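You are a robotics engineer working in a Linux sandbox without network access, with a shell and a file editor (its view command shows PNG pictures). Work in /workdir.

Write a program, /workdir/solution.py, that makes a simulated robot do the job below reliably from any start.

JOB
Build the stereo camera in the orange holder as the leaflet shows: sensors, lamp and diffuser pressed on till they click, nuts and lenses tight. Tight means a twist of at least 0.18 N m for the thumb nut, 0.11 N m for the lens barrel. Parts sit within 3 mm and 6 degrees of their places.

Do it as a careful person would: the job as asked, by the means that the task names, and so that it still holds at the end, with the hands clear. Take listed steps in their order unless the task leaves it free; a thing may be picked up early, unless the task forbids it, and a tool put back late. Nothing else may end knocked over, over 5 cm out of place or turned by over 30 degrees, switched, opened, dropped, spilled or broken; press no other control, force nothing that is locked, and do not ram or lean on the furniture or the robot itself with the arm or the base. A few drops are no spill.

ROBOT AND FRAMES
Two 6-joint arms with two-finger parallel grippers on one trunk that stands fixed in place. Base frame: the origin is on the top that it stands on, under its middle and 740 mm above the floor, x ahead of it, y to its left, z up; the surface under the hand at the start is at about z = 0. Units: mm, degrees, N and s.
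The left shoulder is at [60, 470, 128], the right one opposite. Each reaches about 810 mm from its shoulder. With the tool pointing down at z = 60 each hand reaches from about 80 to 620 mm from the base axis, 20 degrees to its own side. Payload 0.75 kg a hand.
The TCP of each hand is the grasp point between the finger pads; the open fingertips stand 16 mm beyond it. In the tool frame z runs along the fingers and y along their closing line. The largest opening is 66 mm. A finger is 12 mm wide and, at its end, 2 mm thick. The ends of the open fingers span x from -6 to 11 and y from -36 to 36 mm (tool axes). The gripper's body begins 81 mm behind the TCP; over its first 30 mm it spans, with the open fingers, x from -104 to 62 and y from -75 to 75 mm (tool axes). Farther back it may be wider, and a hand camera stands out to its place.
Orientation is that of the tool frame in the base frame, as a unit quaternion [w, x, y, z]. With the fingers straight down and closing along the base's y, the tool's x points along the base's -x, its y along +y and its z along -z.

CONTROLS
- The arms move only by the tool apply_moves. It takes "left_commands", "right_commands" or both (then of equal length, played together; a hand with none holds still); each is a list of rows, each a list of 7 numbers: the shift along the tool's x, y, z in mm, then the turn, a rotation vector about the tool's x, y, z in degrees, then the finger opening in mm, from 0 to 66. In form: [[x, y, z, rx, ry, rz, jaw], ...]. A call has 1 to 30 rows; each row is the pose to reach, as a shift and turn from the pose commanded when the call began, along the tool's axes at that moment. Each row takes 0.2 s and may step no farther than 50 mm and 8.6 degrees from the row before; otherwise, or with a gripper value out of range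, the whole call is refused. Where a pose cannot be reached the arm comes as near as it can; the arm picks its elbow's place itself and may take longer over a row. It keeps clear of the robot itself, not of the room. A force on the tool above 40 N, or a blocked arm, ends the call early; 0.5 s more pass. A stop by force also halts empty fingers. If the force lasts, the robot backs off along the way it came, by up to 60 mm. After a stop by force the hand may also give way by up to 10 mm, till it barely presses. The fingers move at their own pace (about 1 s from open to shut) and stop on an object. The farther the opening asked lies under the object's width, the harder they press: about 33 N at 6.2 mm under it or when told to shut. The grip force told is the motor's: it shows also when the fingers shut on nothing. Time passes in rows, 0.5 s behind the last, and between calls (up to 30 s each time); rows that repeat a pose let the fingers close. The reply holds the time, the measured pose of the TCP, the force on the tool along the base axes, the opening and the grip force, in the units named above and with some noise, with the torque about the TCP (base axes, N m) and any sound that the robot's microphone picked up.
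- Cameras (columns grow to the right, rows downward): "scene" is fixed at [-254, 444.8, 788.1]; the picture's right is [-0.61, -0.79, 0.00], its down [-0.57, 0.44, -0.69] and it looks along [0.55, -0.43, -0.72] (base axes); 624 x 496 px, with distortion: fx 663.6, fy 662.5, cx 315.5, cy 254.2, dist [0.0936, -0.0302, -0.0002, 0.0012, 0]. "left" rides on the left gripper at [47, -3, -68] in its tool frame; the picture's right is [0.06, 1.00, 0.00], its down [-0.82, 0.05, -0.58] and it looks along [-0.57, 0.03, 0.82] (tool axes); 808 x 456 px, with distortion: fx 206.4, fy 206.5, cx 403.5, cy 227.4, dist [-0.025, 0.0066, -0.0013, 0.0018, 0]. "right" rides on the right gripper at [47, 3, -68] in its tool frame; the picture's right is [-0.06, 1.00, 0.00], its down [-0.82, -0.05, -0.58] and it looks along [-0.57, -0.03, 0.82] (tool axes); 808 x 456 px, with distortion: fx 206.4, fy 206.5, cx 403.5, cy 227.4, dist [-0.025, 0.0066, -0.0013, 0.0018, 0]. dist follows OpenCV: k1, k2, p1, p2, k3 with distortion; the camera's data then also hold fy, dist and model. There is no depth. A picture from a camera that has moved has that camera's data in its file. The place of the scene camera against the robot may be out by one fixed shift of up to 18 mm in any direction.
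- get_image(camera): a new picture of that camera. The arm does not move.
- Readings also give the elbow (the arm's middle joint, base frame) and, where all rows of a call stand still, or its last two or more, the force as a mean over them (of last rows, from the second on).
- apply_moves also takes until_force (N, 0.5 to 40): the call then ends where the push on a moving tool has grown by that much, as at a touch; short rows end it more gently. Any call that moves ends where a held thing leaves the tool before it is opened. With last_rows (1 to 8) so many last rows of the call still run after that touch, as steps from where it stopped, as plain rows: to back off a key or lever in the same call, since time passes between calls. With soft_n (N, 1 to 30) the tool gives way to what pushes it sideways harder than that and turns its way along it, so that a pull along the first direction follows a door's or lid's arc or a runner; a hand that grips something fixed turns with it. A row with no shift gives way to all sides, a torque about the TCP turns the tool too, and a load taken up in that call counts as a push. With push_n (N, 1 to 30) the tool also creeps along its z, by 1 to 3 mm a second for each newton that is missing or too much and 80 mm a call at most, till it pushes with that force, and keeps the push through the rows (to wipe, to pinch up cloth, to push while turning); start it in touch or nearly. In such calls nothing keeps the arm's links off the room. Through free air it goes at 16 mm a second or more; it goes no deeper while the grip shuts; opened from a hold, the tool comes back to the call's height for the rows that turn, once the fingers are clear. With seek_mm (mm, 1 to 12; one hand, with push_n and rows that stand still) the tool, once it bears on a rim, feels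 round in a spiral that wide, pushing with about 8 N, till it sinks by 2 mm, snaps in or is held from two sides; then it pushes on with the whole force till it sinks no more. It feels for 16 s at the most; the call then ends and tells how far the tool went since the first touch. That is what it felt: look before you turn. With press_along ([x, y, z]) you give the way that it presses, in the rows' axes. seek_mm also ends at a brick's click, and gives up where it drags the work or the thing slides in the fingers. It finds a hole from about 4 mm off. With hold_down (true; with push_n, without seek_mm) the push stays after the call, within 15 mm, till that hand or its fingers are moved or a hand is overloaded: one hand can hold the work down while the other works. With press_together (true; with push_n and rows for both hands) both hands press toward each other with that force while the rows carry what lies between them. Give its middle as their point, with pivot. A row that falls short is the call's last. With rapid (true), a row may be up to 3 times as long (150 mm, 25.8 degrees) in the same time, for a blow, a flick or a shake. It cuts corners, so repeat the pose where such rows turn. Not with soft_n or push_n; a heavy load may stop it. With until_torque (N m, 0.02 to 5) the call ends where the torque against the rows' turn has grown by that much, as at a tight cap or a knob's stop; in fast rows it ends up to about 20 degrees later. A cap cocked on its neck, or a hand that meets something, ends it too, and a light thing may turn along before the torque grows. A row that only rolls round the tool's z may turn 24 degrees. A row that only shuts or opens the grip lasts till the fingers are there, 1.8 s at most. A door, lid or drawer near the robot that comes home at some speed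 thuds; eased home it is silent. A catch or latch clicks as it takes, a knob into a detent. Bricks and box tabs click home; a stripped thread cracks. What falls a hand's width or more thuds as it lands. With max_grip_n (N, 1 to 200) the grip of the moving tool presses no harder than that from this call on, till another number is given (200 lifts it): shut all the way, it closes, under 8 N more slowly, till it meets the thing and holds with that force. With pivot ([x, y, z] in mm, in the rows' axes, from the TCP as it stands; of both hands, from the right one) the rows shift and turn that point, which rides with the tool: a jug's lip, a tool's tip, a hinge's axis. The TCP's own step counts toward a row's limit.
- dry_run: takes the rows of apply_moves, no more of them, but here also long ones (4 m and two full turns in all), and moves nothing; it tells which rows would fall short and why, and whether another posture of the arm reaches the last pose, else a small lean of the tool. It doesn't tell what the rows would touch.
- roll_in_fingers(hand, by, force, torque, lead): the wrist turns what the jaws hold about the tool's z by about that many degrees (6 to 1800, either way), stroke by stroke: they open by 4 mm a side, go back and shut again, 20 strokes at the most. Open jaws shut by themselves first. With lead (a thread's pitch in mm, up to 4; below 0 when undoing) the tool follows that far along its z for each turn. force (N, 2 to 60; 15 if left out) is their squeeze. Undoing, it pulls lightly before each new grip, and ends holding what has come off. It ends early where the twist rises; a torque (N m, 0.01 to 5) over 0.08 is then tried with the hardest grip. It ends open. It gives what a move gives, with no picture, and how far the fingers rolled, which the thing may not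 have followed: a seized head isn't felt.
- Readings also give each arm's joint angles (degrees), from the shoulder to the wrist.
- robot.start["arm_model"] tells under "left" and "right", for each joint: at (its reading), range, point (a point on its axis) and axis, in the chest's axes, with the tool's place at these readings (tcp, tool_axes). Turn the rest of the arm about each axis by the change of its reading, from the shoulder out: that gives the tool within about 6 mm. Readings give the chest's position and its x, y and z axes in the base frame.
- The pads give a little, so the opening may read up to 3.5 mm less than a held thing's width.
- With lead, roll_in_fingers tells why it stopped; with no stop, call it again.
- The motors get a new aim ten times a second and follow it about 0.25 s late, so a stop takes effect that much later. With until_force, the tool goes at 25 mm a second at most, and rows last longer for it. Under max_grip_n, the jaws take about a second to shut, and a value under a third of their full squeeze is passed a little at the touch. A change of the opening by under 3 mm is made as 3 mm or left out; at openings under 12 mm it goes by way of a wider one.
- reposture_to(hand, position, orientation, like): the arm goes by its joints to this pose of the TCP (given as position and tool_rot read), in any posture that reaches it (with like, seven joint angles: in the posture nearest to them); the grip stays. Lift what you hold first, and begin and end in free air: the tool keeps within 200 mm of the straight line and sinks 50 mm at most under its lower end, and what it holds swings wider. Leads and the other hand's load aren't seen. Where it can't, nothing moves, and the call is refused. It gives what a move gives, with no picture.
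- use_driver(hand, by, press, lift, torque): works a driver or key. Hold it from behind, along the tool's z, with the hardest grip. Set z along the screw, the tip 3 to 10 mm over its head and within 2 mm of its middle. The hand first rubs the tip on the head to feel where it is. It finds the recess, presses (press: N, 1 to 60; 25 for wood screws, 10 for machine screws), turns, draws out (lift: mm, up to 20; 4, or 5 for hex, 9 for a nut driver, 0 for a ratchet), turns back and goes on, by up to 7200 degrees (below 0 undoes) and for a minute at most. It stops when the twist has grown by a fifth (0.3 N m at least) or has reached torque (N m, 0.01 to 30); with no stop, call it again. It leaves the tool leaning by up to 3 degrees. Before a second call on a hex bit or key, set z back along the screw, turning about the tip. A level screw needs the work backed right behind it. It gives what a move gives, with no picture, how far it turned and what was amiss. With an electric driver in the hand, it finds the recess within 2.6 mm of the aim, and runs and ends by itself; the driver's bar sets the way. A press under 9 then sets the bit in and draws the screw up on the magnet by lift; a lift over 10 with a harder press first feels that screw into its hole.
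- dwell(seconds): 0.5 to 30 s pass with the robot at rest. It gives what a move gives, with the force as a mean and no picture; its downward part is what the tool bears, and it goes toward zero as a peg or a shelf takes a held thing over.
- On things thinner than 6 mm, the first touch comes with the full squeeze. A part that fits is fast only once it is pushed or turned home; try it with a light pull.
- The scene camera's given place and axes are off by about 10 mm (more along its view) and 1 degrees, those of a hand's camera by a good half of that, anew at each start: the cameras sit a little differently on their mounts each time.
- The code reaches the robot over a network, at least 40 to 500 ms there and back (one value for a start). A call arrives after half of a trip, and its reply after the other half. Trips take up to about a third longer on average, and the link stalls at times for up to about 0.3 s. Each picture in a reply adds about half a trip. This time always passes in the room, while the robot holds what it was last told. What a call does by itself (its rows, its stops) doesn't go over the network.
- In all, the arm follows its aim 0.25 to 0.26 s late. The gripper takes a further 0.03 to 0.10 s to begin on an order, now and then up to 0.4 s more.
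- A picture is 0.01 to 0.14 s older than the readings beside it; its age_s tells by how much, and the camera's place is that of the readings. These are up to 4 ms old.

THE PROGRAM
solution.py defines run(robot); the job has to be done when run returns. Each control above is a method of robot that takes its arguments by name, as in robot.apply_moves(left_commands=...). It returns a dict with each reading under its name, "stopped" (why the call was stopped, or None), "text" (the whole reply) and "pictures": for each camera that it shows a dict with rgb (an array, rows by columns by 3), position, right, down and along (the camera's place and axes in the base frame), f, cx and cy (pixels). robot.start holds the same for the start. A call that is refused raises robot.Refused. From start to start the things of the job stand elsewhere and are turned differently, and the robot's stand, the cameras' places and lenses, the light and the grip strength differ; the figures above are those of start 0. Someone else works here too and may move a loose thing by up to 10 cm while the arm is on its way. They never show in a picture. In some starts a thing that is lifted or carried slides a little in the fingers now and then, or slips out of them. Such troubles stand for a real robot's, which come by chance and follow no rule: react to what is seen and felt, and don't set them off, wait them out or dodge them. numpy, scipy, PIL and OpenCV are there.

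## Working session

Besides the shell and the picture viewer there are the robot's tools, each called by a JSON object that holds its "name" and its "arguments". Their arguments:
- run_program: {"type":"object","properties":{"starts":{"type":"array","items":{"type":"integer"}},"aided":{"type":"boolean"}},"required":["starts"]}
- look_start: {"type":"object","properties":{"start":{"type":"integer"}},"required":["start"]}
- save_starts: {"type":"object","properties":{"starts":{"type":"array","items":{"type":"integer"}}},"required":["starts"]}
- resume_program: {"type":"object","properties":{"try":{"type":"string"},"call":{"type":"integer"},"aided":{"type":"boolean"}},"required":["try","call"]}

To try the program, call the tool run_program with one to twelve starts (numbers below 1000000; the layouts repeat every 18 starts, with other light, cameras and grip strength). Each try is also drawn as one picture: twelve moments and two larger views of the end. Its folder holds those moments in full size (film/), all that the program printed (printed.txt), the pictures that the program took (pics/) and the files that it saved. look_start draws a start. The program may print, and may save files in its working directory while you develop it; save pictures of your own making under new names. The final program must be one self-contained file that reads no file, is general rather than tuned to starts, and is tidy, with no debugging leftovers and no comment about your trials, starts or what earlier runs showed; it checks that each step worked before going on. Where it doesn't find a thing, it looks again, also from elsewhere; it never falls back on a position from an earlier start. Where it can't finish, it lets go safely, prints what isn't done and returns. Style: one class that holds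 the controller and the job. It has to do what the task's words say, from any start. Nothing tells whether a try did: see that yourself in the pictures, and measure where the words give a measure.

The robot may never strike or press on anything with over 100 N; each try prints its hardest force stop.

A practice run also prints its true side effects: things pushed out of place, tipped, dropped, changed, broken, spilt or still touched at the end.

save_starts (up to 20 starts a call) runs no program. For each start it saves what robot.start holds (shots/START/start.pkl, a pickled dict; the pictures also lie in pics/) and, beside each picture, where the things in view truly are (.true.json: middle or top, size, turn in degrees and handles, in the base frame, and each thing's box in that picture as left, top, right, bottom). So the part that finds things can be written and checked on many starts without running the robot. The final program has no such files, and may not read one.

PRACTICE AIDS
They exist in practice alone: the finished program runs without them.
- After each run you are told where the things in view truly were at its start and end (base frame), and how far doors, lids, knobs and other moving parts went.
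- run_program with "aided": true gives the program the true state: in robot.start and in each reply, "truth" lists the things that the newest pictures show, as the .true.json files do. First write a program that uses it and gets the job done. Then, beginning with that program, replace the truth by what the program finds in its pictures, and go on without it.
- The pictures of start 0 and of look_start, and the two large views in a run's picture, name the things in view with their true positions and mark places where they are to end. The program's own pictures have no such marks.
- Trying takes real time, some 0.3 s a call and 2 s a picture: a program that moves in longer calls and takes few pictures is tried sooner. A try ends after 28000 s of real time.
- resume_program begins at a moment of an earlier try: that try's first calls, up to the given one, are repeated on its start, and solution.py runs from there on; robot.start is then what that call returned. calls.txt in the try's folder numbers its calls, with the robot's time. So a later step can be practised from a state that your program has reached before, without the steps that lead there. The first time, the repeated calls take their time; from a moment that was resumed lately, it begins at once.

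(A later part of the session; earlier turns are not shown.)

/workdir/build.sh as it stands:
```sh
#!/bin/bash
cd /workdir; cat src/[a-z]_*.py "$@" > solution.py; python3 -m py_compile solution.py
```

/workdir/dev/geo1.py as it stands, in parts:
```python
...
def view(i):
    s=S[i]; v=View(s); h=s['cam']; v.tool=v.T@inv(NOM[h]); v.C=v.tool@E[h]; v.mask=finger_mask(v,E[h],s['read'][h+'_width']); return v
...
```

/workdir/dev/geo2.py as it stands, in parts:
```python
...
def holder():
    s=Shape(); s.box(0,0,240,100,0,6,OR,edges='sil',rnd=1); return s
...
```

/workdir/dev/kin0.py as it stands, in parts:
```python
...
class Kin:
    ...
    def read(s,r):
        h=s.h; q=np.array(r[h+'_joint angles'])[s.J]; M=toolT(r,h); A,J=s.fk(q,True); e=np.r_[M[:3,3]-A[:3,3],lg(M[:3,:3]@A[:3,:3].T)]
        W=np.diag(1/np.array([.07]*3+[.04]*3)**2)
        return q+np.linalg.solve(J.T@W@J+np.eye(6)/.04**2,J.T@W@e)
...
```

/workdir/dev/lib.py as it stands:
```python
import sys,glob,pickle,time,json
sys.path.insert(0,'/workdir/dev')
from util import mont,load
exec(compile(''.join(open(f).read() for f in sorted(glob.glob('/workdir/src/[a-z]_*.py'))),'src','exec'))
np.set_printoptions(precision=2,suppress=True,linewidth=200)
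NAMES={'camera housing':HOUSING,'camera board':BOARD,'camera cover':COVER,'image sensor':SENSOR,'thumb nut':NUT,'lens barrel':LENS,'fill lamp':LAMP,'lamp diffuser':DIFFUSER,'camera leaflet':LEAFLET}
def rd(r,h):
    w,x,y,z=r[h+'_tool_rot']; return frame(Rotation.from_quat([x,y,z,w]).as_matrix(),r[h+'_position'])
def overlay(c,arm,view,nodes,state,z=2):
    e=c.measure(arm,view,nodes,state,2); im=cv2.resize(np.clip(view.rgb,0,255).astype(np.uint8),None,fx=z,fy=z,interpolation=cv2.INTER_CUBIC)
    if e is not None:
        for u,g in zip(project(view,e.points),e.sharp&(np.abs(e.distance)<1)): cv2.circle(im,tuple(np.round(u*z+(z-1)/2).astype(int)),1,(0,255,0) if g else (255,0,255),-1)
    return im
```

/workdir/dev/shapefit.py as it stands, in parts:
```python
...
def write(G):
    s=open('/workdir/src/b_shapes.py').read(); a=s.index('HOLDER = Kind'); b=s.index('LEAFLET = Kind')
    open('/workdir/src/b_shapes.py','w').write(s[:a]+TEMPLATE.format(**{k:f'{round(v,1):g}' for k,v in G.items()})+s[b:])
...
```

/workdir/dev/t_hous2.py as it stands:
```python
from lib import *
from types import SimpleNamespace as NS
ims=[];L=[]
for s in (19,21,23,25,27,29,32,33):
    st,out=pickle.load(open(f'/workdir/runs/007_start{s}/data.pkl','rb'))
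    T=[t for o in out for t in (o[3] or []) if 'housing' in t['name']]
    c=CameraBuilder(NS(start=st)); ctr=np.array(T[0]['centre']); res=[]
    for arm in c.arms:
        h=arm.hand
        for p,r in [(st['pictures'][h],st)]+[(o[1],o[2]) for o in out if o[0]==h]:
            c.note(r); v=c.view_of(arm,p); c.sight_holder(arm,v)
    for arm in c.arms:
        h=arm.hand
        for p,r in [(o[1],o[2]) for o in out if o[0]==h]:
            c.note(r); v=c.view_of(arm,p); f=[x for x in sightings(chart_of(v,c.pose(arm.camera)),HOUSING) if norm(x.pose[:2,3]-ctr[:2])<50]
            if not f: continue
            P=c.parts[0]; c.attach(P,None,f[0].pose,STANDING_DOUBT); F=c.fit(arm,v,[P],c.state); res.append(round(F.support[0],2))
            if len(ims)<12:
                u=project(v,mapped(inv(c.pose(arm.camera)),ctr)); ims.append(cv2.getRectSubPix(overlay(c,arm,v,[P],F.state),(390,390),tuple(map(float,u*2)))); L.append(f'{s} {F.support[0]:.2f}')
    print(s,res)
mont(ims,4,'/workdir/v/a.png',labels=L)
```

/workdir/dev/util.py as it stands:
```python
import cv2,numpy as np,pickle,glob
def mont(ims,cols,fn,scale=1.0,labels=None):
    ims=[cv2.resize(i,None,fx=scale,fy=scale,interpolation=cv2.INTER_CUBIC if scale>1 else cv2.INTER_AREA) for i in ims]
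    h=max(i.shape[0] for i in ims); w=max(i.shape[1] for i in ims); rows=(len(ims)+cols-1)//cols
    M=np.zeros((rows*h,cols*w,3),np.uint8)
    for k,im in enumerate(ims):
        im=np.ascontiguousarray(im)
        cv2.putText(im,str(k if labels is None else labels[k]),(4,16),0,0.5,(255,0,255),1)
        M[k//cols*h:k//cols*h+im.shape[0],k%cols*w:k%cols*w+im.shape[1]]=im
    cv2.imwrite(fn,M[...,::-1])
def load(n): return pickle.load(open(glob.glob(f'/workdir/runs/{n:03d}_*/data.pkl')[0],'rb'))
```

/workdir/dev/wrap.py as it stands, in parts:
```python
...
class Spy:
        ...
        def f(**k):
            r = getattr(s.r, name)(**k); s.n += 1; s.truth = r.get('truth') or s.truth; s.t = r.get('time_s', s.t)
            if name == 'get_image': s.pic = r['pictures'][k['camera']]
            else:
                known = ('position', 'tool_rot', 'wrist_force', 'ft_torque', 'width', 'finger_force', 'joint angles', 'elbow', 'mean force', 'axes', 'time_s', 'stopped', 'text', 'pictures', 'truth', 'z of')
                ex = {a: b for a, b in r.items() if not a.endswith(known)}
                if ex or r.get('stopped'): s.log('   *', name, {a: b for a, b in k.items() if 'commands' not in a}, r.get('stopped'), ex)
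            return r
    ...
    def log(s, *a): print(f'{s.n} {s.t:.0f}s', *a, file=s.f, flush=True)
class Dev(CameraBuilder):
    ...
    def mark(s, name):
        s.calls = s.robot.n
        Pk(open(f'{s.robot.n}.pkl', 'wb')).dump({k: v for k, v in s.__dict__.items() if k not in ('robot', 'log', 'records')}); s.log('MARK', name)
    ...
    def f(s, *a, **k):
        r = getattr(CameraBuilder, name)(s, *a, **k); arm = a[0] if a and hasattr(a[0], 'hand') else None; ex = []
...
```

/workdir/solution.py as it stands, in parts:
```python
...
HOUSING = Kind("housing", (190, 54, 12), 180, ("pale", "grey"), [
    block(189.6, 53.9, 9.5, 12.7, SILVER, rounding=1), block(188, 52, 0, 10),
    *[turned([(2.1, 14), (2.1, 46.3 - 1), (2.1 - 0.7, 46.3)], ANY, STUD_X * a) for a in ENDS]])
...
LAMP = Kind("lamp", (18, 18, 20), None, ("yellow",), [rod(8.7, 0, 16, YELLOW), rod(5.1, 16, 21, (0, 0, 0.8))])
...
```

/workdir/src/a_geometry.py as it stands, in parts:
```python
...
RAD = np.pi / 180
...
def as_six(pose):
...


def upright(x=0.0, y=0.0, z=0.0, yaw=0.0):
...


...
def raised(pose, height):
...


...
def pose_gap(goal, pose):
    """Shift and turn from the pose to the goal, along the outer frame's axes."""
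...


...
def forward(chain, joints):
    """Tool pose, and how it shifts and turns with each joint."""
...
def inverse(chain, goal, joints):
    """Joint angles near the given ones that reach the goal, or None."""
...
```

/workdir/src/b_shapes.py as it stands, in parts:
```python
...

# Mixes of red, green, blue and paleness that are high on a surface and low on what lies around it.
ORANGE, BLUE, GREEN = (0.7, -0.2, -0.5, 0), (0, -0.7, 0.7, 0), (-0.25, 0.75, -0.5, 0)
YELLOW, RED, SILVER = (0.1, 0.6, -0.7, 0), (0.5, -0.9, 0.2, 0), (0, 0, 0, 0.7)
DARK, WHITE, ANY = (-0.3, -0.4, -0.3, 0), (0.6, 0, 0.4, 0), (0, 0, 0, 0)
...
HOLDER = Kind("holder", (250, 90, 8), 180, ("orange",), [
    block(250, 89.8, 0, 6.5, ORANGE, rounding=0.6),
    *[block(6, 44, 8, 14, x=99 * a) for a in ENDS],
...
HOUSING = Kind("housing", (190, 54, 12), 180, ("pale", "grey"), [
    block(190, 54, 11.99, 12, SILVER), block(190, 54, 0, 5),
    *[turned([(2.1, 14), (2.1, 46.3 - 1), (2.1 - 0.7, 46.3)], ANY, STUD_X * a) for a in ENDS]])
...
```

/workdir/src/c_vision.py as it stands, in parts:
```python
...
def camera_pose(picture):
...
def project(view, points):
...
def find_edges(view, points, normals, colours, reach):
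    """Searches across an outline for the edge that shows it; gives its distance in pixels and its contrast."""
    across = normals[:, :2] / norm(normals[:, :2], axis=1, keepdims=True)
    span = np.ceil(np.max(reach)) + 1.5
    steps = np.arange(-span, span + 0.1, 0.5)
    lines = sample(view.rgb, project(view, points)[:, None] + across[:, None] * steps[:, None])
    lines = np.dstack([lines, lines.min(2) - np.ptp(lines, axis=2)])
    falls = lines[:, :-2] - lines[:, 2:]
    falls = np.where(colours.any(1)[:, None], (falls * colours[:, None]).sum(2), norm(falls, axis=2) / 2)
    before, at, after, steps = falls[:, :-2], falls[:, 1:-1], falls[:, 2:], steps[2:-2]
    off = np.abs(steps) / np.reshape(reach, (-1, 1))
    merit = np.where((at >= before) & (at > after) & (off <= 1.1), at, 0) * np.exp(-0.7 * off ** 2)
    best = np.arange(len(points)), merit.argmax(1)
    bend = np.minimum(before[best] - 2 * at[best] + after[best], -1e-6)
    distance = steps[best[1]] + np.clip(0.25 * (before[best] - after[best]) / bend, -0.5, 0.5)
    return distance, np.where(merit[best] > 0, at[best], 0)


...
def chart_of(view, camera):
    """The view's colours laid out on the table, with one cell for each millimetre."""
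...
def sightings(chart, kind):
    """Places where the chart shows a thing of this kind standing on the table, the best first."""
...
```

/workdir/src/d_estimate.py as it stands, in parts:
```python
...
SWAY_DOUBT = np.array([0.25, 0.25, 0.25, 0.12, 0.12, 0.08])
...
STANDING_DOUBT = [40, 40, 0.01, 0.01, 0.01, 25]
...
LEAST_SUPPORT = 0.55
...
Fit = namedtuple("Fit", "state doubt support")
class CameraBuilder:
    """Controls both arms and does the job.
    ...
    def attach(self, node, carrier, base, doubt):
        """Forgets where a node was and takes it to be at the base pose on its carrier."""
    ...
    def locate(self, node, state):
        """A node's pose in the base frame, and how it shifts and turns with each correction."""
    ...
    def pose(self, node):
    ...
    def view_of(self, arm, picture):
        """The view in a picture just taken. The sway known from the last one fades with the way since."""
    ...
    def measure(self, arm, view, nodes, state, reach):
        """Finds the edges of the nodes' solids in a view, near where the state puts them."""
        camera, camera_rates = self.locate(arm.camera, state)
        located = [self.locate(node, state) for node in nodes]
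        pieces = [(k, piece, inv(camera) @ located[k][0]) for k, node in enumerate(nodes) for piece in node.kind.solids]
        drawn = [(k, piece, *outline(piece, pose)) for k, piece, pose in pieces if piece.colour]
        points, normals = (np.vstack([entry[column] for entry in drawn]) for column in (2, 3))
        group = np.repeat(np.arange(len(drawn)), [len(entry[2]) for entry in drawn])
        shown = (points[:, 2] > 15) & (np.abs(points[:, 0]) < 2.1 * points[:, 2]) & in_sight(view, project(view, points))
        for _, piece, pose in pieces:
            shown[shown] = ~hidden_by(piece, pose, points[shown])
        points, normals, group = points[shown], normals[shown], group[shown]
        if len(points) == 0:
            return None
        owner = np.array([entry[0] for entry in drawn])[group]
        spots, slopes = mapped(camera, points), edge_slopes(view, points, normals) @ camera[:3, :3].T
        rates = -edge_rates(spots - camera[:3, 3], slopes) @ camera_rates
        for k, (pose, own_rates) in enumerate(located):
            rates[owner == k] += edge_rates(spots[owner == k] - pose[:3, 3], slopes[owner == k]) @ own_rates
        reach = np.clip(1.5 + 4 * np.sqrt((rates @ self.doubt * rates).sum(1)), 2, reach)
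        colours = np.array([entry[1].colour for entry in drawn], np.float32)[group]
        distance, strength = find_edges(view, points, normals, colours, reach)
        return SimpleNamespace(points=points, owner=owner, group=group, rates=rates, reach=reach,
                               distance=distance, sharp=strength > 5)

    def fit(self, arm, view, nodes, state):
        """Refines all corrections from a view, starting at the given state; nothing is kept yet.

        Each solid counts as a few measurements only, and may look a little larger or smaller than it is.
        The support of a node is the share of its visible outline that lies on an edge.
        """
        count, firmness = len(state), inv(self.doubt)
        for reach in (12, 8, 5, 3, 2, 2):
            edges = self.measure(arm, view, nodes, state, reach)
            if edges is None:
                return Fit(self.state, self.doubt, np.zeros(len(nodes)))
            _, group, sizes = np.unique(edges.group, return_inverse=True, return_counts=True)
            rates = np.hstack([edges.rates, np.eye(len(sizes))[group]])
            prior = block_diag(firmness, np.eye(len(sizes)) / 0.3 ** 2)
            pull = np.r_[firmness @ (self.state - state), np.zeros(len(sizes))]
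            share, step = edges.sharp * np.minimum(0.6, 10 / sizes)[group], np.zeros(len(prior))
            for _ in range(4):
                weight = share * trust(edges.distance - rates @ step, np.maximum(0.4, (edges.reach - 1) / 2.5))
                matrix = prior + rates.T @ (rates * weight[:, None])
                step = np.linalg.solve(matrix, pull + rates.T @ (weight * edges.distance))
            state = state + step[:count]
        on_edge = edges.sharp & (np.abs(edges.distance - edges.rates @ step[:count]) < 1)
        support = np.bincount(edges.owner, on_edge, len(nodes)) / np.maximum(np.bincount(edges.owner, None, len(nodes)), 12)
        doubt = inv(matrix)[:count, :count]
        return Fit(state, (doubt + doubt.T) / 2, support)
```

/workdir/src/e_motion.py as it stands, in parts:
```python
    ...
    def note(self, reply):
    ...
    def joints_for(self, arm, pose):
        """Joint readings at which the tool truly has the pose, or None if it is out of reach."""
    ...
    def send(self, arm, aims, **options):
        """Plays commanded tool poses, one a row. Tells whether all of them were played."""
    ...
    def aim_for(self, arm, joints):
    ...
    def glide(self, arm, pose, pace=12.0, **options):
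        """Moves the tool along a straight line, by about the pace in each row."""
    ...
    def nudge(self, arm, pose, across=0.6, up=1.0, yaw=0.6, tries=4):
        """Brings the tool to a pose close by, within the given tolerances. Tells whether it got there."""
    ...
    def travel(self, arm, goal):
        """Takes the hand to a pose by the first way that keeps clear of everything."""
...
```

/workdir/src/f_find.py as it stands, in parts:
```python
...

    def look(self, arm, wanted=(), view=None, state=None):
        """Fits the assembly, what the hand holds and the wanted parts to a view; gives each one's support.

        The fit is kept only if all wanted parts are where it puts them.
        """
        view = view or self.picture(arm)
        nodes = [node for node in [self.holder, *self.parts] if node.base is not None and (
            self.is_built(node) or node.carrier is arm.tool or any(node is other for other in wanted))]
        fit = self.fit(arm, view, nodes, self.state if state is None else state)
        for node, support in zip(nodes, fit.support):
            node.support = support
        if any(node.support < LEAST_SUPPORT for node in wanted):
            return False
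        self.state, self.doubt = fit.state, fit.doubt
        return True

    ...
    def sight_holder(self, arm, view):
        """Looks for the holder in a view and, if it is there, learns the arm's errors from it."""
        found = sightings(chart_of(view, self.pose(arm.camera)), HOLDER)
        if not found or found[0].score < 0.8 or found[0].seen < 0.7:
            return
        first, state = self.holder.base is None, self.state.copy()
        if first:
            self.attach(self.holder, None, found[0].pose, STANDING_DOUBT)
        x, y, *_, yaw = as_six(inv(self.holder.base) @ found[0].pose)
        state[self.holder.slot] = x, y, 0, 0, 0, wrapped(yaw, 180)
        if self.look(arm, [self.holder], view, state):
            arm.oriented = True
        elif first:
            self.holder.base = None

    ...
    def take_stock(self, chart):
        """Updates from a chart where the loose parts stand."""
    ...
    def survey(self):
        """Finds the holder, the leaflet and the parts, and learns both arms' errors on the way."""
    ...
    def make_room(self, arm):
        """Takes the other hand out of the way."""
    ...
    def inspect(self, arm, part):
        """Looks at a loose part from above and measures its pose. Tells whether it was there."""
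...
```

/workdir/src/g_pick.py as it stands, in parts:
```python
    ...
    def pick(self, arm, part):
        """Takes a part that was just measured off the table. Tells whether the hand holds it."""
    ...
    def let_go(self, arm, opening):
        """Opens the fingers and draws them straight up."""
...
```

View /workdir/v/a.png

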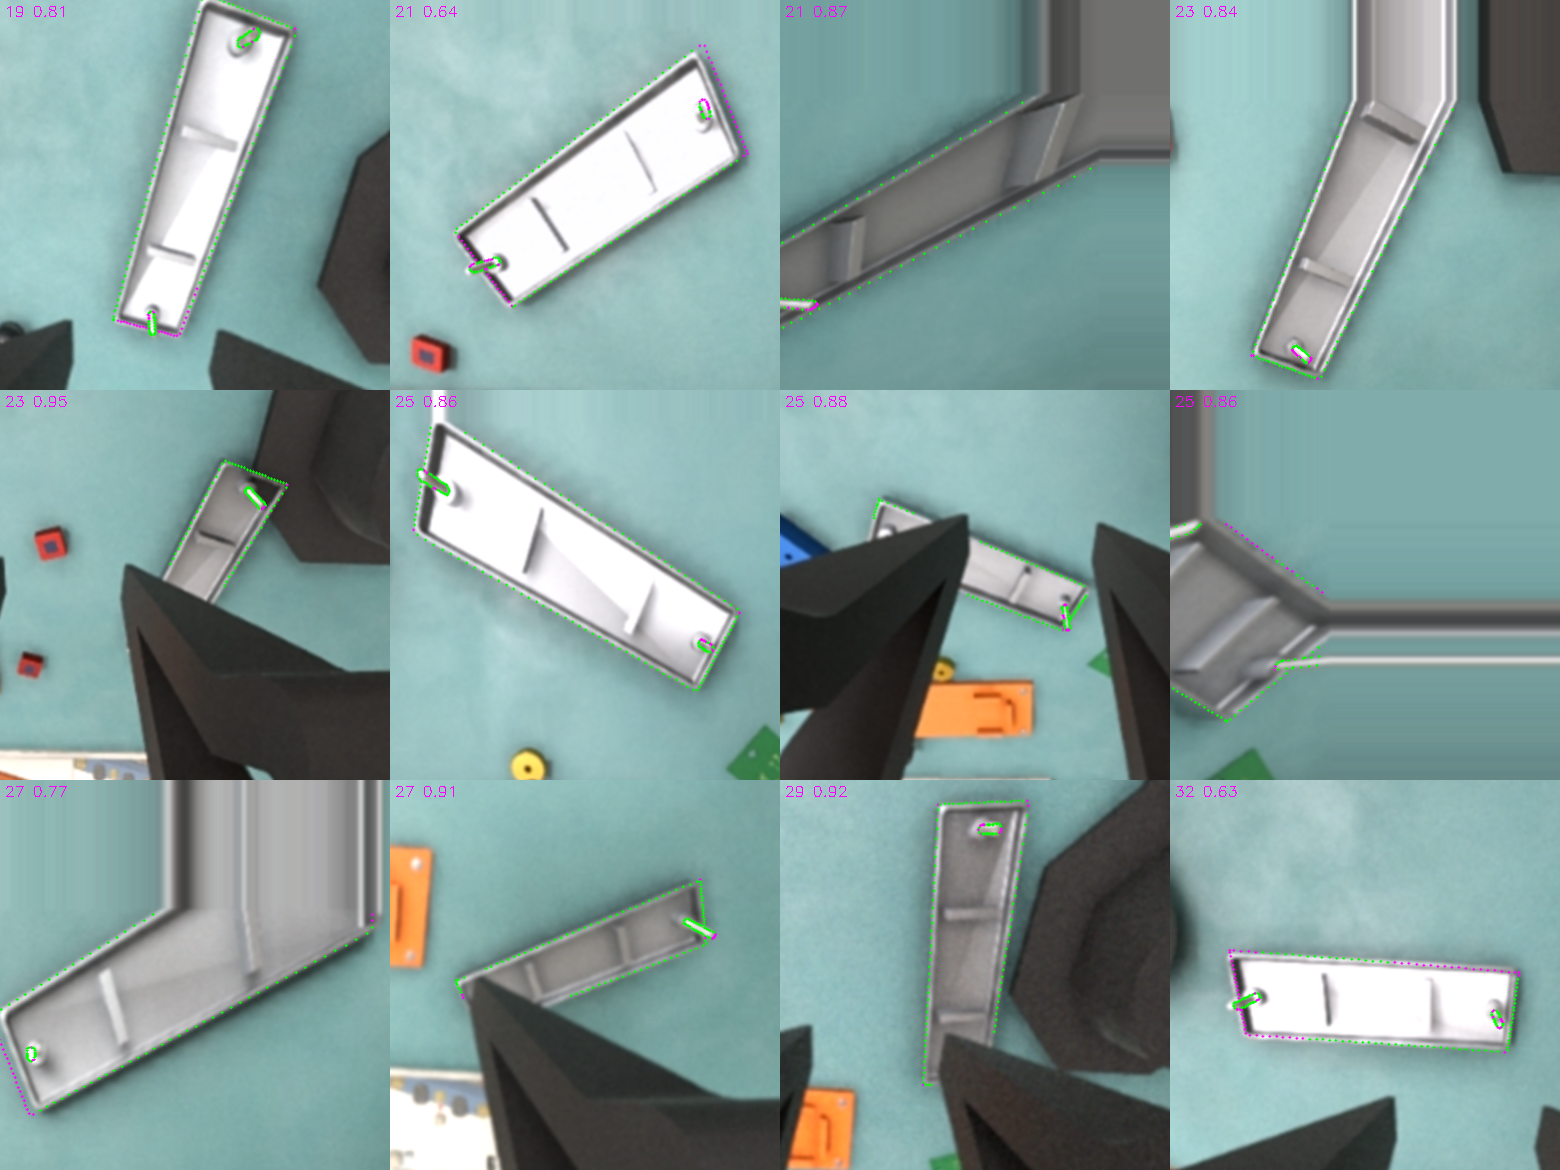

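```bash
cd /workdir && sed -i 's|lines = np.dstack(\[lines, lines.min(2) - np.ptp(lines, axis=2)\])|lines = np.dstack([lines, -150 * np.ptp(lines, axis=2) / (np.abs(lines).max(2) + 20)])|; s|norm(falls, axis=2) / 2)|norm(falls[..., :3], axis=2) / 1.7)|' src/c_vision.py && sed -i 's/(0, 0, 0, 0.7)/(0.1, 0, 0, 1)/; s/blue and paleness/blue and greyness/; s/block(190, 54, 11.99, 12, SILVER)/block(190, 54, 10, 12, SILVER)/' src/b_shapes.py && cd dev && python3 t_hous2.py | sed 's/np.float64//g'
```

```text
19 [(0.78)]
21 [(0.95), (0.91)]
23 [(0.85), (0.87)]
25 [(0.9), (0.88), (0.83)]
27 [(0.76), (0.9)]
29 [(0.9)]
32 [(0.63)]
33 [(0.91)]
```

View /workdir/v/a.png

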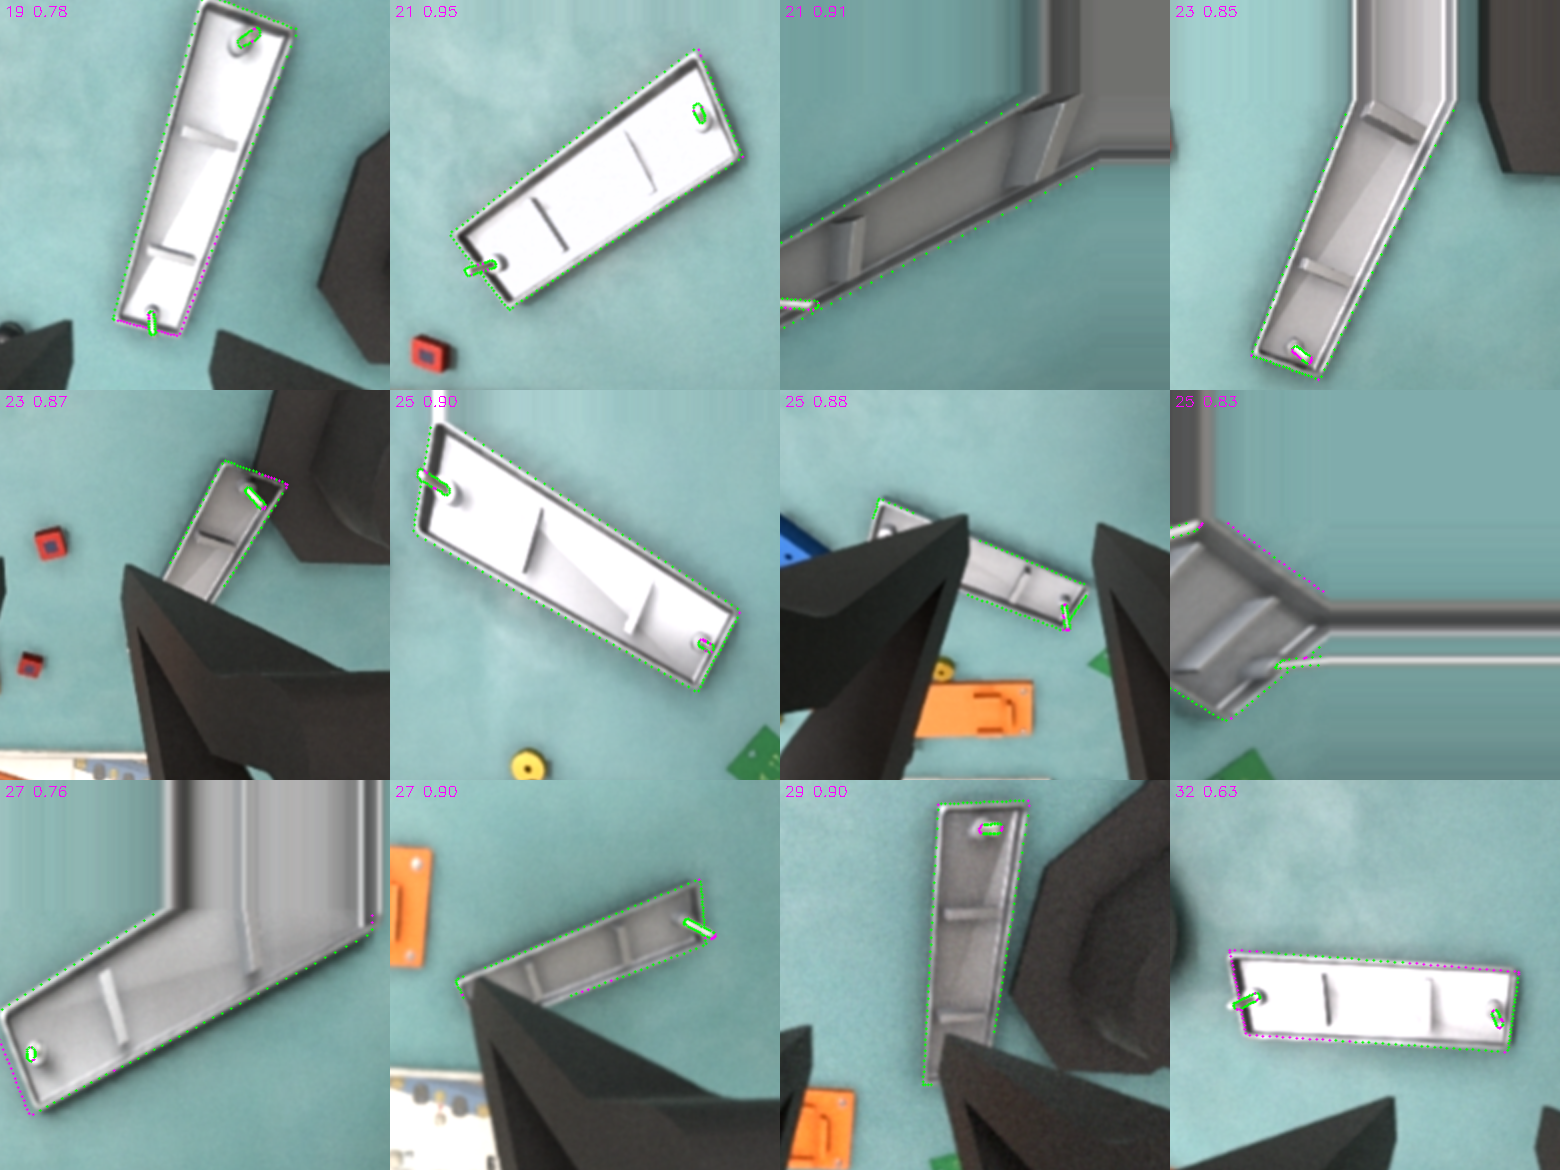

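```bash
cd /workdir/dev && cat > t_hous3.py <<'E'
from lib import *
from types import SimpleNamespace as NS
for s in (19,27,32):
    st,out=pickle.load(open(f'/workdir/runs/007_start{s}/data.pkl','rb'))
    T=[t for o in out for t in (o[3] or []) if 'housing' in t['name']]
    c=CameraBuilder(NS(start=st)); ctr=np.array(T[0]['centre']); res=[]
    for arm in c.arms:
        h=arm.hand; print(s,h,'mount',as_six(inv(inv(rd(st,h))@camera_pose(st['pictures'][h]))@arm.camera.base))
        for p,r in [(st['pictures'][h],st)]+[(o[1],o[2]) for o in out if o[0]==h]:
            c.note(r); v=c.view_of(arm,p); old=c.state.copy(); c.sight_holder(arm,v)
            if (old!=c.state).any(): print('   ',np.round(r[h+'_position']),round(c.holder.support,2),c.state[arm.slot],c.state[arm.camera.slot])
    for arm in c.arms:
        h=arm.hand
        for p,r in [(o[1],o[2]) for o in out if o[0]==h]:
            c.note(r); v=c.view_of(arm,p); f=[x for x in sightings(chart_of(v,c.pose(arm.camera)),HOUSING) if norm(x.pose[:2,3]-ctr[:2])<50]
            if not f: continue
            P=c.parts[0]; c.attach(P,None,f[0].pose,[40,40,10,3,3,25]); F=c.fit(arm,v,[P],c.state); R=c.locate(arm.camera,c.state)[1]
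            print(' hous',h,np.round(r[h+'_position']),round(F.support[0],2),F.state[P.slot],'cam sd',np.sqrt(np.diag(R@c.doubt@R.T)))
E
python3 t_hous3.py
```

```text
19 left mount [-2.25 -0.9   6.67 -0.42  0.16 -0.25]
    [309. 321. 283.] 1.0 [ 0.   -0.59 -0.34 -0.25 -1.15 -0.1  -0.    0.   -0.66] [ 0.   -0.    0.   -0.01 -0.   -0.  ]
    [250. 226. 243.] 0.99 [-0.    0.62 -1.07  0.16 -1.47 -1.15 -0.    0.   -0.43] [ 0.   -0.    0.   -0.04 -0.01  0.  ]
19 right mount [-1.11  4.35  8.91  0.1  -0.12  0.58]
    [290.  10. 210.] 0.99 [-0.98 -0.14 -0.24  0.82 -0.33  0.94  0.43  3.67  0.13] [ 0.    0.   -0.    0.01 -0.    0.  ]
 hous left [ 49. 238. 245.] 0.9 [ 0.12  1.49  6.05  0.3  -0.94 -0.09] cam sd [0.69 2.68 1.59 0.35 0.26 0.5 ]
27 left mount [ 6.28  0.86 -8.88  0.05 -0.5  -0.66]
    [304. 183. 254.] 0.99 [-0.   -0.35 -0.11  1.69  0.9   0.02  0.    0.    0.78] [ 0.    0.   -0.    0.01 -0.   -0.  ]
    [253. 227. 245.] 0.98 [-0.   -0.7   0.32  1.95  0.83 -0.49  0.    0.    0.33] [ 0.    0.   -0.    0.01  0.    0.  ]
27 right mount [ 0.2   5.42 -2.91 -0.33  0.15  0.21]
    [ 337. -110.  212.] 0.58 [ 0.16 -0.81  0.14  1.14  2.42  0.62 -1.48  3.5   1.77] [ 0.    0.   -0.01  0.01 -0.01 -0.  ]
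    [ 253. -229.  246.] 0.67 [-1.11  0.94 -2.03  1.41  3.02 -0.97 -9.48  3.48  3.74] [ 0.    0.   -0.02  0.   -0.   -0.  ]
 hous left [437. 300. 228.] 0.78 [ 1.1   0.32  4.42  0.25 -0.74  0.3 ] cam sd [2.77 1.51 0.94 0.3  0.36 0.53]
 hous left [253. 227. 245.] 0.92 [-6.86  3.47  1.51 -2.17 -0.95  0.74] cam sd [2.08 2.64 1.18 0.29 0.36 0.53]
32 left mount [-3.93 -0.82  7.97  0.15  0.82 -0.01]
    [253. 229. 249.] 0.56 [-0.   -0.67 -0.58  1.04  1.67  0.07  0.    0.    1.72] [ 0.    0.   -0.01  0.01  0.    0.  ]
32 right mount [-0.04 -1.87  1.04  0.14 -0.23 -0.11]
    [ 299. -293.  307.] 0.99 [ 1.13  1.22 -1.16 -1.75 -0.31  1.65  3.4  22.71  1.09] [ 0.01  0.   -0.   -0.01 -0.01 -0.  ]
    [ 252. -226.  243.] 1.0 [ 0.75  0.15 -0.17 -1.74 -0.21  1.37  6.36 26.86 -0.04] [ 0.01  0.    0.   -0.01  0.01  0.01]
 hous left [ 48. 237. 250.] 0.8 [-2.82  0.59  0.11 -1.9  -2.18 -0.56] cam sd [1.21 6.72 2.91 0.45 0.45 0.97]
```

```bash
cd /workdir/dev && cat > t_hous4.py <<'E'
from lib import *
from types import SimpleNamespace as NS
ims=[];L=[]
for s in (27,32):
    st,out=pickle.load(open(f'/workdir/runs/007_start{s}/data.pkl','rb'))
    c=CameraBuilder(NS(start=st))
    for arm in c.arms:
        h=arm.hand
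        for p,r in [(st['pictures'][h],st)]+[(o[1],o[2]) for o in out if o[0]==h]:
            c.note(r); v=c.view_of(arm,p); old=c.state.copy(); c.sight_holder(arm,v)
            if (old!=c.state).any() and c.holder.support<.8:
                u=project(v,(inv(c.pose(arm.camera))@c.pose(c.holder))[:3,3]); ims.append(cv2.getRectSubPix(overlay(c,arm,v,[c.holder],c.state),(520,330),tuple(map(float,u*2)))); L.append(f'{s} {h} {c.holder.support:.2f}')
mont(ims,3,'/workdir/v/a.png',labels=L)
E
python3 t_hous4.py
```

```text
(no output)
```

View /workdir/v/a.png

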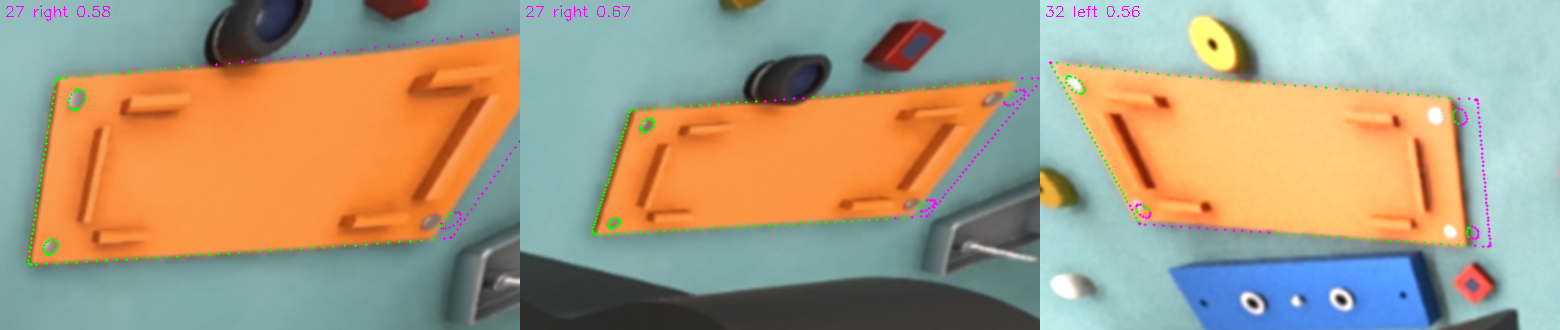

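```bash
cd /workdir && python3 - <<'E'
p='src/d_estimate.py'; s=open(p).read()
s=s.replace('''        distance, strength = find_edges(view, points, normals, colours, reach)
''','''        sizes = np.array([entry[1].reach for entry in drawn])[group] * view.focal[0] / points[:, 2]
        distance, strength = find_edges(view, points, normals, colours, np.clip(0.8 * sizes, 2, reach))
''')
s=s.replace('''        for reach in (12, 8, 5, 3, 2, 2):
            edges = self.measure(arm, view, nodes, state, reach)
            if edges is None:
                return Fit(self.state, self.doubt, np.zeros(len(nodes)))
''','''        for reach in (26, 18, 12, 8, 5, 3, 2, 2):
            edges = self.measure(arm, view, nodes, state, reach)
            if edges is None:
                return Fit(self.state, self.doubt, np.zeros(len(nodes)))
''')
open(p,'w').write(s)
p='src/f_find.py'; s=open(p).read()
s=s.replace("def look(self, arm, wanted=(), view=None, state=None):","def look(self, arm, wanted=(), view=None, state=None, least=LEAST_SUPPORT):")
s=s.replace("node.support < LEAST_SUPPORT for","node.support < least for")
s=s.replace("self.look(arm, [self.holder], view, state)","self.look(arm, [self.holder], view, state, least=0.8)")
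open(p,'w').write(s)
E
cd dev; time python3 t_hous3.py;  python3 t_hous2.py | sed 's/np.float64//g'
```

```text
19 left mount [-2.25 -0.9   6.67 -0.42  0.16 -0.25]
    [309. 321. 283.] 0.99 [ 0.   -0.57 -0.32 -0.18 -1.15 -0.09 -0.    0.   -0.68] [ 0.   -0.    0.   -0.01 -0.   -0.  ]
    [250. 226. 243.] 0.99 [-0.    0.68 -1.12  0.17 -1.48 -1.16 -0.    0.   -0.39] [ 0.   -0.    0.   -0.04 -0.01  0.  ]
19 right mount [-1.11  4.35  8.91  0.1  -0.12  0.58]
    [290.  10. 210.] 0.99 [-0.96 -0.13 -0.25  0.78 -0.36  0.92  0.25  3.25  0.09] [ 0.    0.   -0.    0.01 -0.    0.  ]
 hous left [ 49. 238. 245.] 0.89 [ 0.12  1.41  6.05  0.24 -0.88 -0.19] cam sd [0.69 2.68 1.58 0.35 0.26 0.5 ]
27 left mount [ 6.28  0.86 -8.88  0.05 -0.5  -0.66]
    [304. 183. 254.] 0.99 [-0.   -0.35 -0.11  1.7   0.91  0.01  0.    0.    0.79] [ 0.    0.   -0.    0.01 -0.   -0.  ]
    [253. 227. 245.] 0.98 [-0.   -0.71  0.32  1.96  0.84 -0.49  0.    0.    0.33] [ 0.    0.   -0.    0.01  0.    0.  ]
27 right mount [ 0.2   5.42 -2.91 -0.33  0.15  0.21]
    [ 337. -110.  212.] 0.99 [-0.65 -0.62  0.43  2.96  0.74 -0.4  -1.74 -7.99  0.17] [-0.   -0.   -0.    0.02  0.01  0.  ]
 hous left [437. 300. 228.] 0.78 [-0.92  0.2   4.61  0.25 -0.71  0.16] cam sd [2.77 1.53 0.93 0.3  0.36 0.59]
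 hous left [253. 227. 245.] 0.93 [-6.71  3.36  1.57 -2.08 -0.81  0.67] cam sd [2.08 2.65 1.18 0.29 0.36 0.59]
32 left mount [-3.93 -0.82  7.97  0.15  0.82 -0.01]
    [253. 229. 249.] 0.99 [-0.   -0.56 -0.17  3.77 -0.59  0.13  0.    0.   -0.32] [ 0.   -0.    0.    0.02 -0.01 -0.  ]
32 right mount [-0.04 -1.87  1.04  0.14 -0.23 -0.11]
    [ 299. -293.  307.] 0.99 [-0.05 -0.33 -0.   -1.92  0.03  0.13 -2.13 -0.78 -0.02] [-0.   -0.   -0.   -0.01 -0.01 -0.  ]
    [ 252. -226.  243.] 0.99 [ 0.55 -0.13  0.23 -1.75 -0.41  0.99 -3.53 -4.65  0.5 ] [-0.   -0.   -0.   -0.02 -0.01  0.  ]
 hous left [ 48. 237. 250.] 0.89 [ 1.17  0.22  2.03  0.29  0.07 -0.59] cam sd [0.9  6.59 2.25 0.31 0.31 0.92]
19 [(0.78)]
21 [(0.65), (0.92)]
23 [(0.86), (0.86)]
25 [(0.87), (0.88), (0.63)]
27 [(0.76), (0.91)]
29 [(0.9)]
32 [(0.86)]
33 [(0.87)]
real	0m8.098s
user	0m9.741s
sys	0m0.622s
```

```bash
cd /workdir/dev && cat > t_ba.py <<'E'
from lib import *
from types import SimpleNamespace as NS
import lib
for s in map(int,sys.argv[1:]):
    st,out=pickle.load(open(f'/workdir/runs/007_start{s}/data.pkl','rb'))
    truth={}
    for o in out:
        for t in (o[3] or []): truth[(t['name'],tuple(t['centre'][:2]))]=t
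    c=CameraBuilder(NS(start=st)); shots=[]
    for arm in c.arms:
        h=arm.hand
        for p,r in [(st['pictures'][h],st)]+[(o[1],o[2]) for o in out if o[0]==h]:
            c.note(r); v=c.view_of(arm,p); c.sight_holder(arm,v); shots.append((arm,p,r))
    for arm,p,r in shots:
        c.note(r); v=c.view_of(arm,p); c.take_stock(chart_of(v,c.pose(arm.camera)))
    for rep in range(2):
      for arm,p,r in shots:
        c.note(r); v=c.view_of(arm,p); ch=chart_of(v,c.pose(arm.camera)); W=[]
        for P in c.parts:
            if P.base is None or P.kind in (LAMP,): continue
            f=[x for x in sightings(ch,P.kind) if norm((x.pose-c.pose(P))[:2,3])<25 and x.score>.7]
            if f:
                if rep==0 and not hasattr(P,'ok'): c.attach(P,None,f[0].pose,STANDING_DOUBT); P.ok=1
                W.append(P)
        if rep: c.attach(arm.tool,arm,np.eye(4),[3,3,3,.6,.6,.6]); keep=c.state.copy(),c.doubt.copy()
        c.look(arm,W,v,least=0)
        if rep:
            sd=np.sqrt(np.diag(c.doubt))[arm.tool.slot]
            print('  ',arm.hand[0],np.round(r[arm.hand+'_position']),'sway',c.state[arm.tool.slot].round(1),'sd',sd[:3].round(1),*[f'{P.kind.name[:4]}{P.support:.2f}' for P in W]); c.state,c.doubt=keep; c.attach(arm.tool,arm,np.eye(4),SWAY_DOUBT)
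    A=[];B=[];N=[]
    for P in c.parts:
        if P.base is None or not hasattr(P,'ok'): continue
        e=c.pose(P)[:2,3]; d,k=min([(norm(np.array(k[1])-e),k) for k in truth if NAMES[k[0]] is P.kind],default=(99,0))
        if d<40: A.append(e);B.append(k[1]);N.append(P.kind.name[:4])
    A=np.array(A);B=np.array(B); a=A-A.mean(0); b=B-B.mean(0); U,_,V=np.linalg.svd(a.T@b); res=a@U@V-b
    print(s,'scale',round(norm(a)/norm(b),4),*[f'{n}{r.round(1)}' for n,r in zip(N,res)])
E
python3 t_ba.py 19 27 32 25
```

```text
   l [309. 321. 283.] sway [ 0.3  0.3 -0.   0.1 -0.1 -0. ] sd [0.9 0.4 0.3] boar0.97 sens1.00 nut0.79 nut1.00 diff0.55
   l [437. 302. 226.] sway [ 0.2  0.   0.   0.  -0.  -0. ] sd [0.9 0.5 0.3] boar0.93 sens0.97
   l [250. 226. 243.] sway [-0.2 -0.2  0.3 -0.1  0.1  0. ] sd [0.9 0.4 0.3] boar0.97 sens0.97 nut0.65 nut0.92 lens0.77 diff0.55
   l [ 49. 238. 245.] sway [ 0.6 -0.5  0.8 -0.2 -0.2  0. ] sd [1.1 1.3 1. ] hous0.89 nut0.81
   r [290.  10. 210.] sway [-0.1  0.1 -0.   0.   0.   0. ] sd [0.7 0.3 0.3] boar0.96 sens1.00 nut0.87 nut0.94 lens0.93 diff0.86
   r [ 445. -298.  222.] sway [ 0.1 -0.1  0.1 -0.  -0.  -0. ] sd [1.3 0.8 0.9] cove0.97
   r [ 251. -229.  252.] sway [-0.3 -0.2  0.  -0.1  0.1 -0. ] sd [0.6 0.4 0.5] cove0.96 nut0.96 lens1.00 diff0.74
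   r [  51. -238.  252.] sway [0. 0. 0. 0. 0. 0.] sd [3. 3. 3.]
19 scale 1.002 hous[-0.6  0.7] boar[-0.   1.1] sens[0.6 0.1] sens[0.1 0.2] cove[ 0.6 -0.7] nut[0.1 0.2] nut[-0.2 -0.1] lens[-0.2  0.2] lens[-0. -1.] diff[-0.4 -0.7]
   l [304. 183. 254.] sway [-0.6 -0.   0.   0.   0.2  0. ] sd [0.8 0.3 0.3] hous0.91 sens0.97 cove0.90
   l [437. 300. 228.] sway [ 1.1  0.2  0.   0.1 -0.2  0. ] sd [1.4 0.5 0.4] hous0.78 sens0.97
   l [253. 227. 245.] sway [-0.8  0.3  0.4  0.1  0.2 -0. ] sd [1.  0.6 0.4] hous0.91 sens1.00 nut0.69
   l [ 49. 238. 247.] sway [ 0.  -0.2 -1.1  0.1 -0.  -0.1] sd [1.  0.7 1. ] boar0.67 lens0.79
   r [ 337. -110.  212.] sway [ 0.3  0.  -0.1 -0.  -0.1 -0. ] sd [0.7 0.3 0.4] cove0.98
   r [ 441. -300.  218.] sway [-0.1 -0.2  0.2  0.1 -0.   0. ] sd [2.4 2.7 2.7]
   r [ 253. -229.  246.] sway [-1.  -0.2  0.4 -0.1  0.3  0. ] sd [0.7 0.3 0.5] cove1.00 nut0.98 lens0.89 diff0.72
   r [  50. -238.  250.] sway [-0.4 -0.1 -0.7 -0.1  0.1  0. ] sd [1.1 1.4 1.1] cove0.94 nut0.85 lens0.84 diff0.75
27 scale 1.0035 hous[0.2 0.8] boar[-1.1  0.3] sens[0.4 0.6] sens[1.2 1.9] cove[-0.1 -1. ] nut[ 0.1 -0.7] nut[-0.4 -0.5] lens[-0.1 -0.3] diff[-0.2 -1. ]
   l [351.  49. 212.] sway [ 0.  -0.2  0.   0.  -0.1 -0.1] sd [0.6 0.3 0.3] boar0.89 sens0.97 sens1.00 cove1.00 nut0.94 diff0.63
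   l [441. 300. 222.] sway [0. 0. 0. 0. 0. 0.] sd [3. 3. 3.]
   l [253. 229. 249.] sway [-0.4 -0.   0.   0.   0.2  0. ] sd [0.5 0.4 0.3] boar1.00 sens0.97 sens1.00 cove0.80 nut0.87
   l [ 48. 237. 250.] sway [ 0.9 -0.9  0.  -0.2 -0.3  0.1] sd [1.  1.1 0.9] hous0.84 sens0.96
   r [ 299. -293.  307.] sway [-0.   0.4 -0.2  0.  -0.   0. ] sd [0.9 0.4 0.3] cove0.84 nut0.92 lens0.90 diff0.92
   r [ 436. -300.  228.] sway [-0.3 -0.  -0.2  0.   0.   0. ] sd [2.  2.1 2.8] diff0.83
   r [ 252. -226.  243.] sway [ 0.1  0.   0.1 -0.  -0.  -0. ] sd [0.5 0.3 0.3] sens0.98 cove0.88 nut0.98 nut0.98 lens0.92 diff0.81
   r [  49. -238.  245.] sway [-0.7  0.3 -0.6  0.1  0.2  0. ] sd [1.  0.9 0.8] nut0.79 nut0.83 lens0.82 diff0.76
32 scale 1.0015 hous[-0.3  0.4] boar[-0.3  1.2] sens[-0.4  0. ] sens[0.3 0.1] cove[ 0.3 -0.5] nut[0.4 0. ] nut[0.1 0.5] lens[-0.  -0.3] lens[ 0.2 -0.7] diff[-0.3 -0.9]
   l [370. 253. 214.] sway [ 0.1 -0.2 -0.1 -0.   0.   0. ] sd [0.6 0.4 0.3] boar1.00 sens0.92
   l [437. 300. 229.] sway [-0.2  0.  -0.1 -0.   0.  -0. ] sd [0.7 0.4 0.3] boar0.92 sens0.97 lens0.95
   l [253. 228. 244.] sway [-0.3 -0.3 -0.1 -0.1  0.1 -0. ] sd [0.6 0.6 0.6] hous0.59 boar1.00 sens0.85 cove0.92 nut0.80
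   l [ 50. 237. 246.] sway [-0.9 -0.9  0.7 -0.2  0.   0. ] sd [1.5 1.8 2.6] hous0.61
   r [281. -72. 271.] sway [ 0.1  0.   0.   0.  -0.1  0. ] sd [0.7 0.6 0.7] hous0.59 cove1.00 nut0.77
   r [ 438. -300.  228.] sway [-0.5 -0.5 -0.5 -0.  -0.  -0. ] sd [1.5 1.8 2.1]
   r [ 252. -228.  246.] sway [ 0.1 -0.1  0.   0.   0.1 -0.1] sd [0.7 0.5 0.9] cove0.87
   r [  49. -238.  249.] sway [0. 0. 0. 0. 0. 0.] sd [3. 3. 3.]
25 scale 1.0031 hous[-2. -3.] boar[0.7 1.4] sens[ 1.2 -0. ] cove[-0.4  1. ] nut[0.3 0.3] lens[0.1 0.4]
```

```bash
cd /workdir && ls shots/0 shots/0/pics; python3 -c "
import json,glob
d=json.load(open(glob.glob('shots/0/pics/*scene*.true.json')[0]))
for t in (d if isinstance(d,list) else d.get('things',d)): print(t)
" | cut -c1-330; ls v | head -50; ls pics | head
```

```text
shots/0:
pics
start.pkl

shots/0/pics:
000_left.json
000_left.png
000_left.true.json
000_right.json
000_right.png
000_right.true.json
000_scene.json
000_scene.png
000_scene.true.json
{'name': 'camera housing', 'centre': [132.0, 188.0, 24.0], 'size': [190.0, 54.0, 47.0], 'yaw': -130.0, 'tilt': 0, 'foot_top_z': [0.0, 47.0], 'box': [222, 383, 369, 425]}
{'name': 'camera board', 'centre': [311.0, 212.0, 8.0], 'size': [180.0, 44.0, 15.0], 'yaw': -56.0, 'tilt': 0, 'foot_top_z': [0.0, 15.0], 'box': [169, 284, 246, 386]}
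{'name': 'camera cover', 'centre': [376.0, -246.0, 15.0], 'size': [190.0, 54.0, 29.0], 'yaw': -85.0, 'tilt': 0, 'foot_top_z': [0.0, 29.0], 'box': [358, 142, 453, 214]}
{'name': 'image sensor', 'centre': [412.0, 130.0, 7.0], 'size': [22.0, 22.0, 13.0], 'yaw': 37.0, 'tilt': 0, 'foot_top_z': [0.0, 13.0], 'box': [211, 255, 228, 272]}
{'name': 'thumb nut', 'centre': [227.0, -75.0, 6.0], 'size': [26.0, 26.0, 12.0], 'yaw': -1.0, 'tilt': 0, 'foot_top_z': [0.0, 12.0], 'box': [385, 262, 402, 278]}
{'name': 'lens barrel', 'centre': [178.0, -365.0, 14.0], 'size': [28.0, 28.0, 28.0], 'yaw': 51.0, 'tilt': 0, 'foot_top_z': [0.0, 28.0], 'box': [530, 193, 550, 215]}
{'name': 'image sensor', 'centre': [462.0, 266.0, 7.0], 'size': [22.0, 22.0, 13.0], 'yaw': 33.0, 'tilt': 0, 'foot_top_z': [0.0, 13.0], 'box': [129, 284, 138, 295]}
{'name': 'thumb nut', 'centre': [227.0, -468.0, 6.0], 'size': [26.0, 26.0, 12.0], 'yaw': -120.0, 'tilt': 0, 'foot_top_z': [0.0, 12.0], 'box': [546, 162, 562, 176]}
{'name': 'lens barrel', 'centre': [415.0, -78.0, 14.0], 'size': [28.0, 28.0, 28.0], 'yaw': -175.0, 'tilt': 0, 'foot_top_z': [0.0, 28.0], 'box': [311, 193, 328, 215]}
{'name': 'fill lamp', 'centre': [462.0, -1.0, 11.0], 'size': [18.0, 18.0, 21.0], 'yaw': 164.0, 'tilt': 0, 'foot_top_z': [0.0, 21.0], 'box': [262, 204, 274, 219]}
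{'name': 'lamp diffuser', 'centre': [206.0, -128.0, 8.0], 'size': [18.0, 18.0, 16.0], 'yaw': -179.0, 'tilt': 0, 'foot_top_z': [0.0, 17.0], 'box': [420, 256, 433, 270]}
{'name': 'camera leaflet', 'centre': [589.0, -20.0, 133.0], 'size': [420.0, 193.0, 265.0], 'yaw': -90.0, 'tilt': 0, 'foot_top_z': [0.0, 265.0], 'box': [75, -2, 358, 255]}
a.png
b.png
m_left0.png
m_left1.png
m_right0.png
m_right1.png
m_scene0.png
m_scene1.png
```

```bash
cd /workdir && sed -i 's/block(250, 89.8, 0, 6.5, ORANGE, rounding=0.6)/block(250, 89.8, 0, 6.5, ORANGE, rounding=0.6)/' src/b_shapes.py && cat > dev/exp7.py <<'E'
def run(robot):
    c=Dev(robot); c.survey(); c.mark('survey')
    arm=c.arms[0]; p=c.parts[0]; c.make_room(arm)
    if not (c.inspect(arm,p) and c.pick(arm,p)): return
    hold=lambda: inv(c.pose(arm.tool))@c.pose(p)
    c.look(arm,[p]); c.log('hold',as_six(inv(hold())@np.diag([-1,1,-1,1]))); c.mark('held')
    seat=lambda f: c.pose(c.holder)@upright(z=8,yaw=f)
    f=min((0,180),key=lambda f: abs(c.joints_for(arm,seat(f)@inv(hold()))[5]) if c.joints_for(arm,seat(f)@inv(hold())) is not None else 999)
    goal=lambda: seat(f)@inv(hold())
    c.travel(arm,upright(-50,0,45)@goal()); c.look(arm,[p]); c.log('hold',as_six(inv(hold())@np.diag([-1,1,-1,1])))
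    c.glide(arm,raised(goal(),14)); c.look(arm,[p]); c.nudge(arm,raised(goal(),12),up=3); c.mark('hover')
    c.glide(arm,raised(goal(),-2),pace=3); c.look(arm,[p])
    D=[]; q0=arm.joints.copy()
    for dz in (5,10,20,30,20,10,0):
        a=c.aim_for(arm,q0); c.send(arm,[raised(a,-dz)]*3); qa=inverse(arm.chain,arm.aim,q0); r=c.reply
        F=np.r_[r['left_wrist_force'],np.array(r['left_ft_torque'])*1000*RAD]; J=forward(arm.chain,arm.joints)[1]
        c.log(dz,'dq',qa-arm.joints,'tau',J.T@F/RAD/1000,'F',F[:3],'gap',pose_gap(goal(),c.pose(arm.tool)))
    c.let_go(arm,66); c.attach(p,c.holder,upright(z=8,yaw=f),[2,2,2,1,1,2]); c.look(arm); c.log(c.state[p.slot]); c.mark('placed')
    c.log([t for t in c.robot.truth if 'hous' in t['name']])
E
./build.sh dev/wrap.py dev/exp7.py
```

```text
(no output)
```

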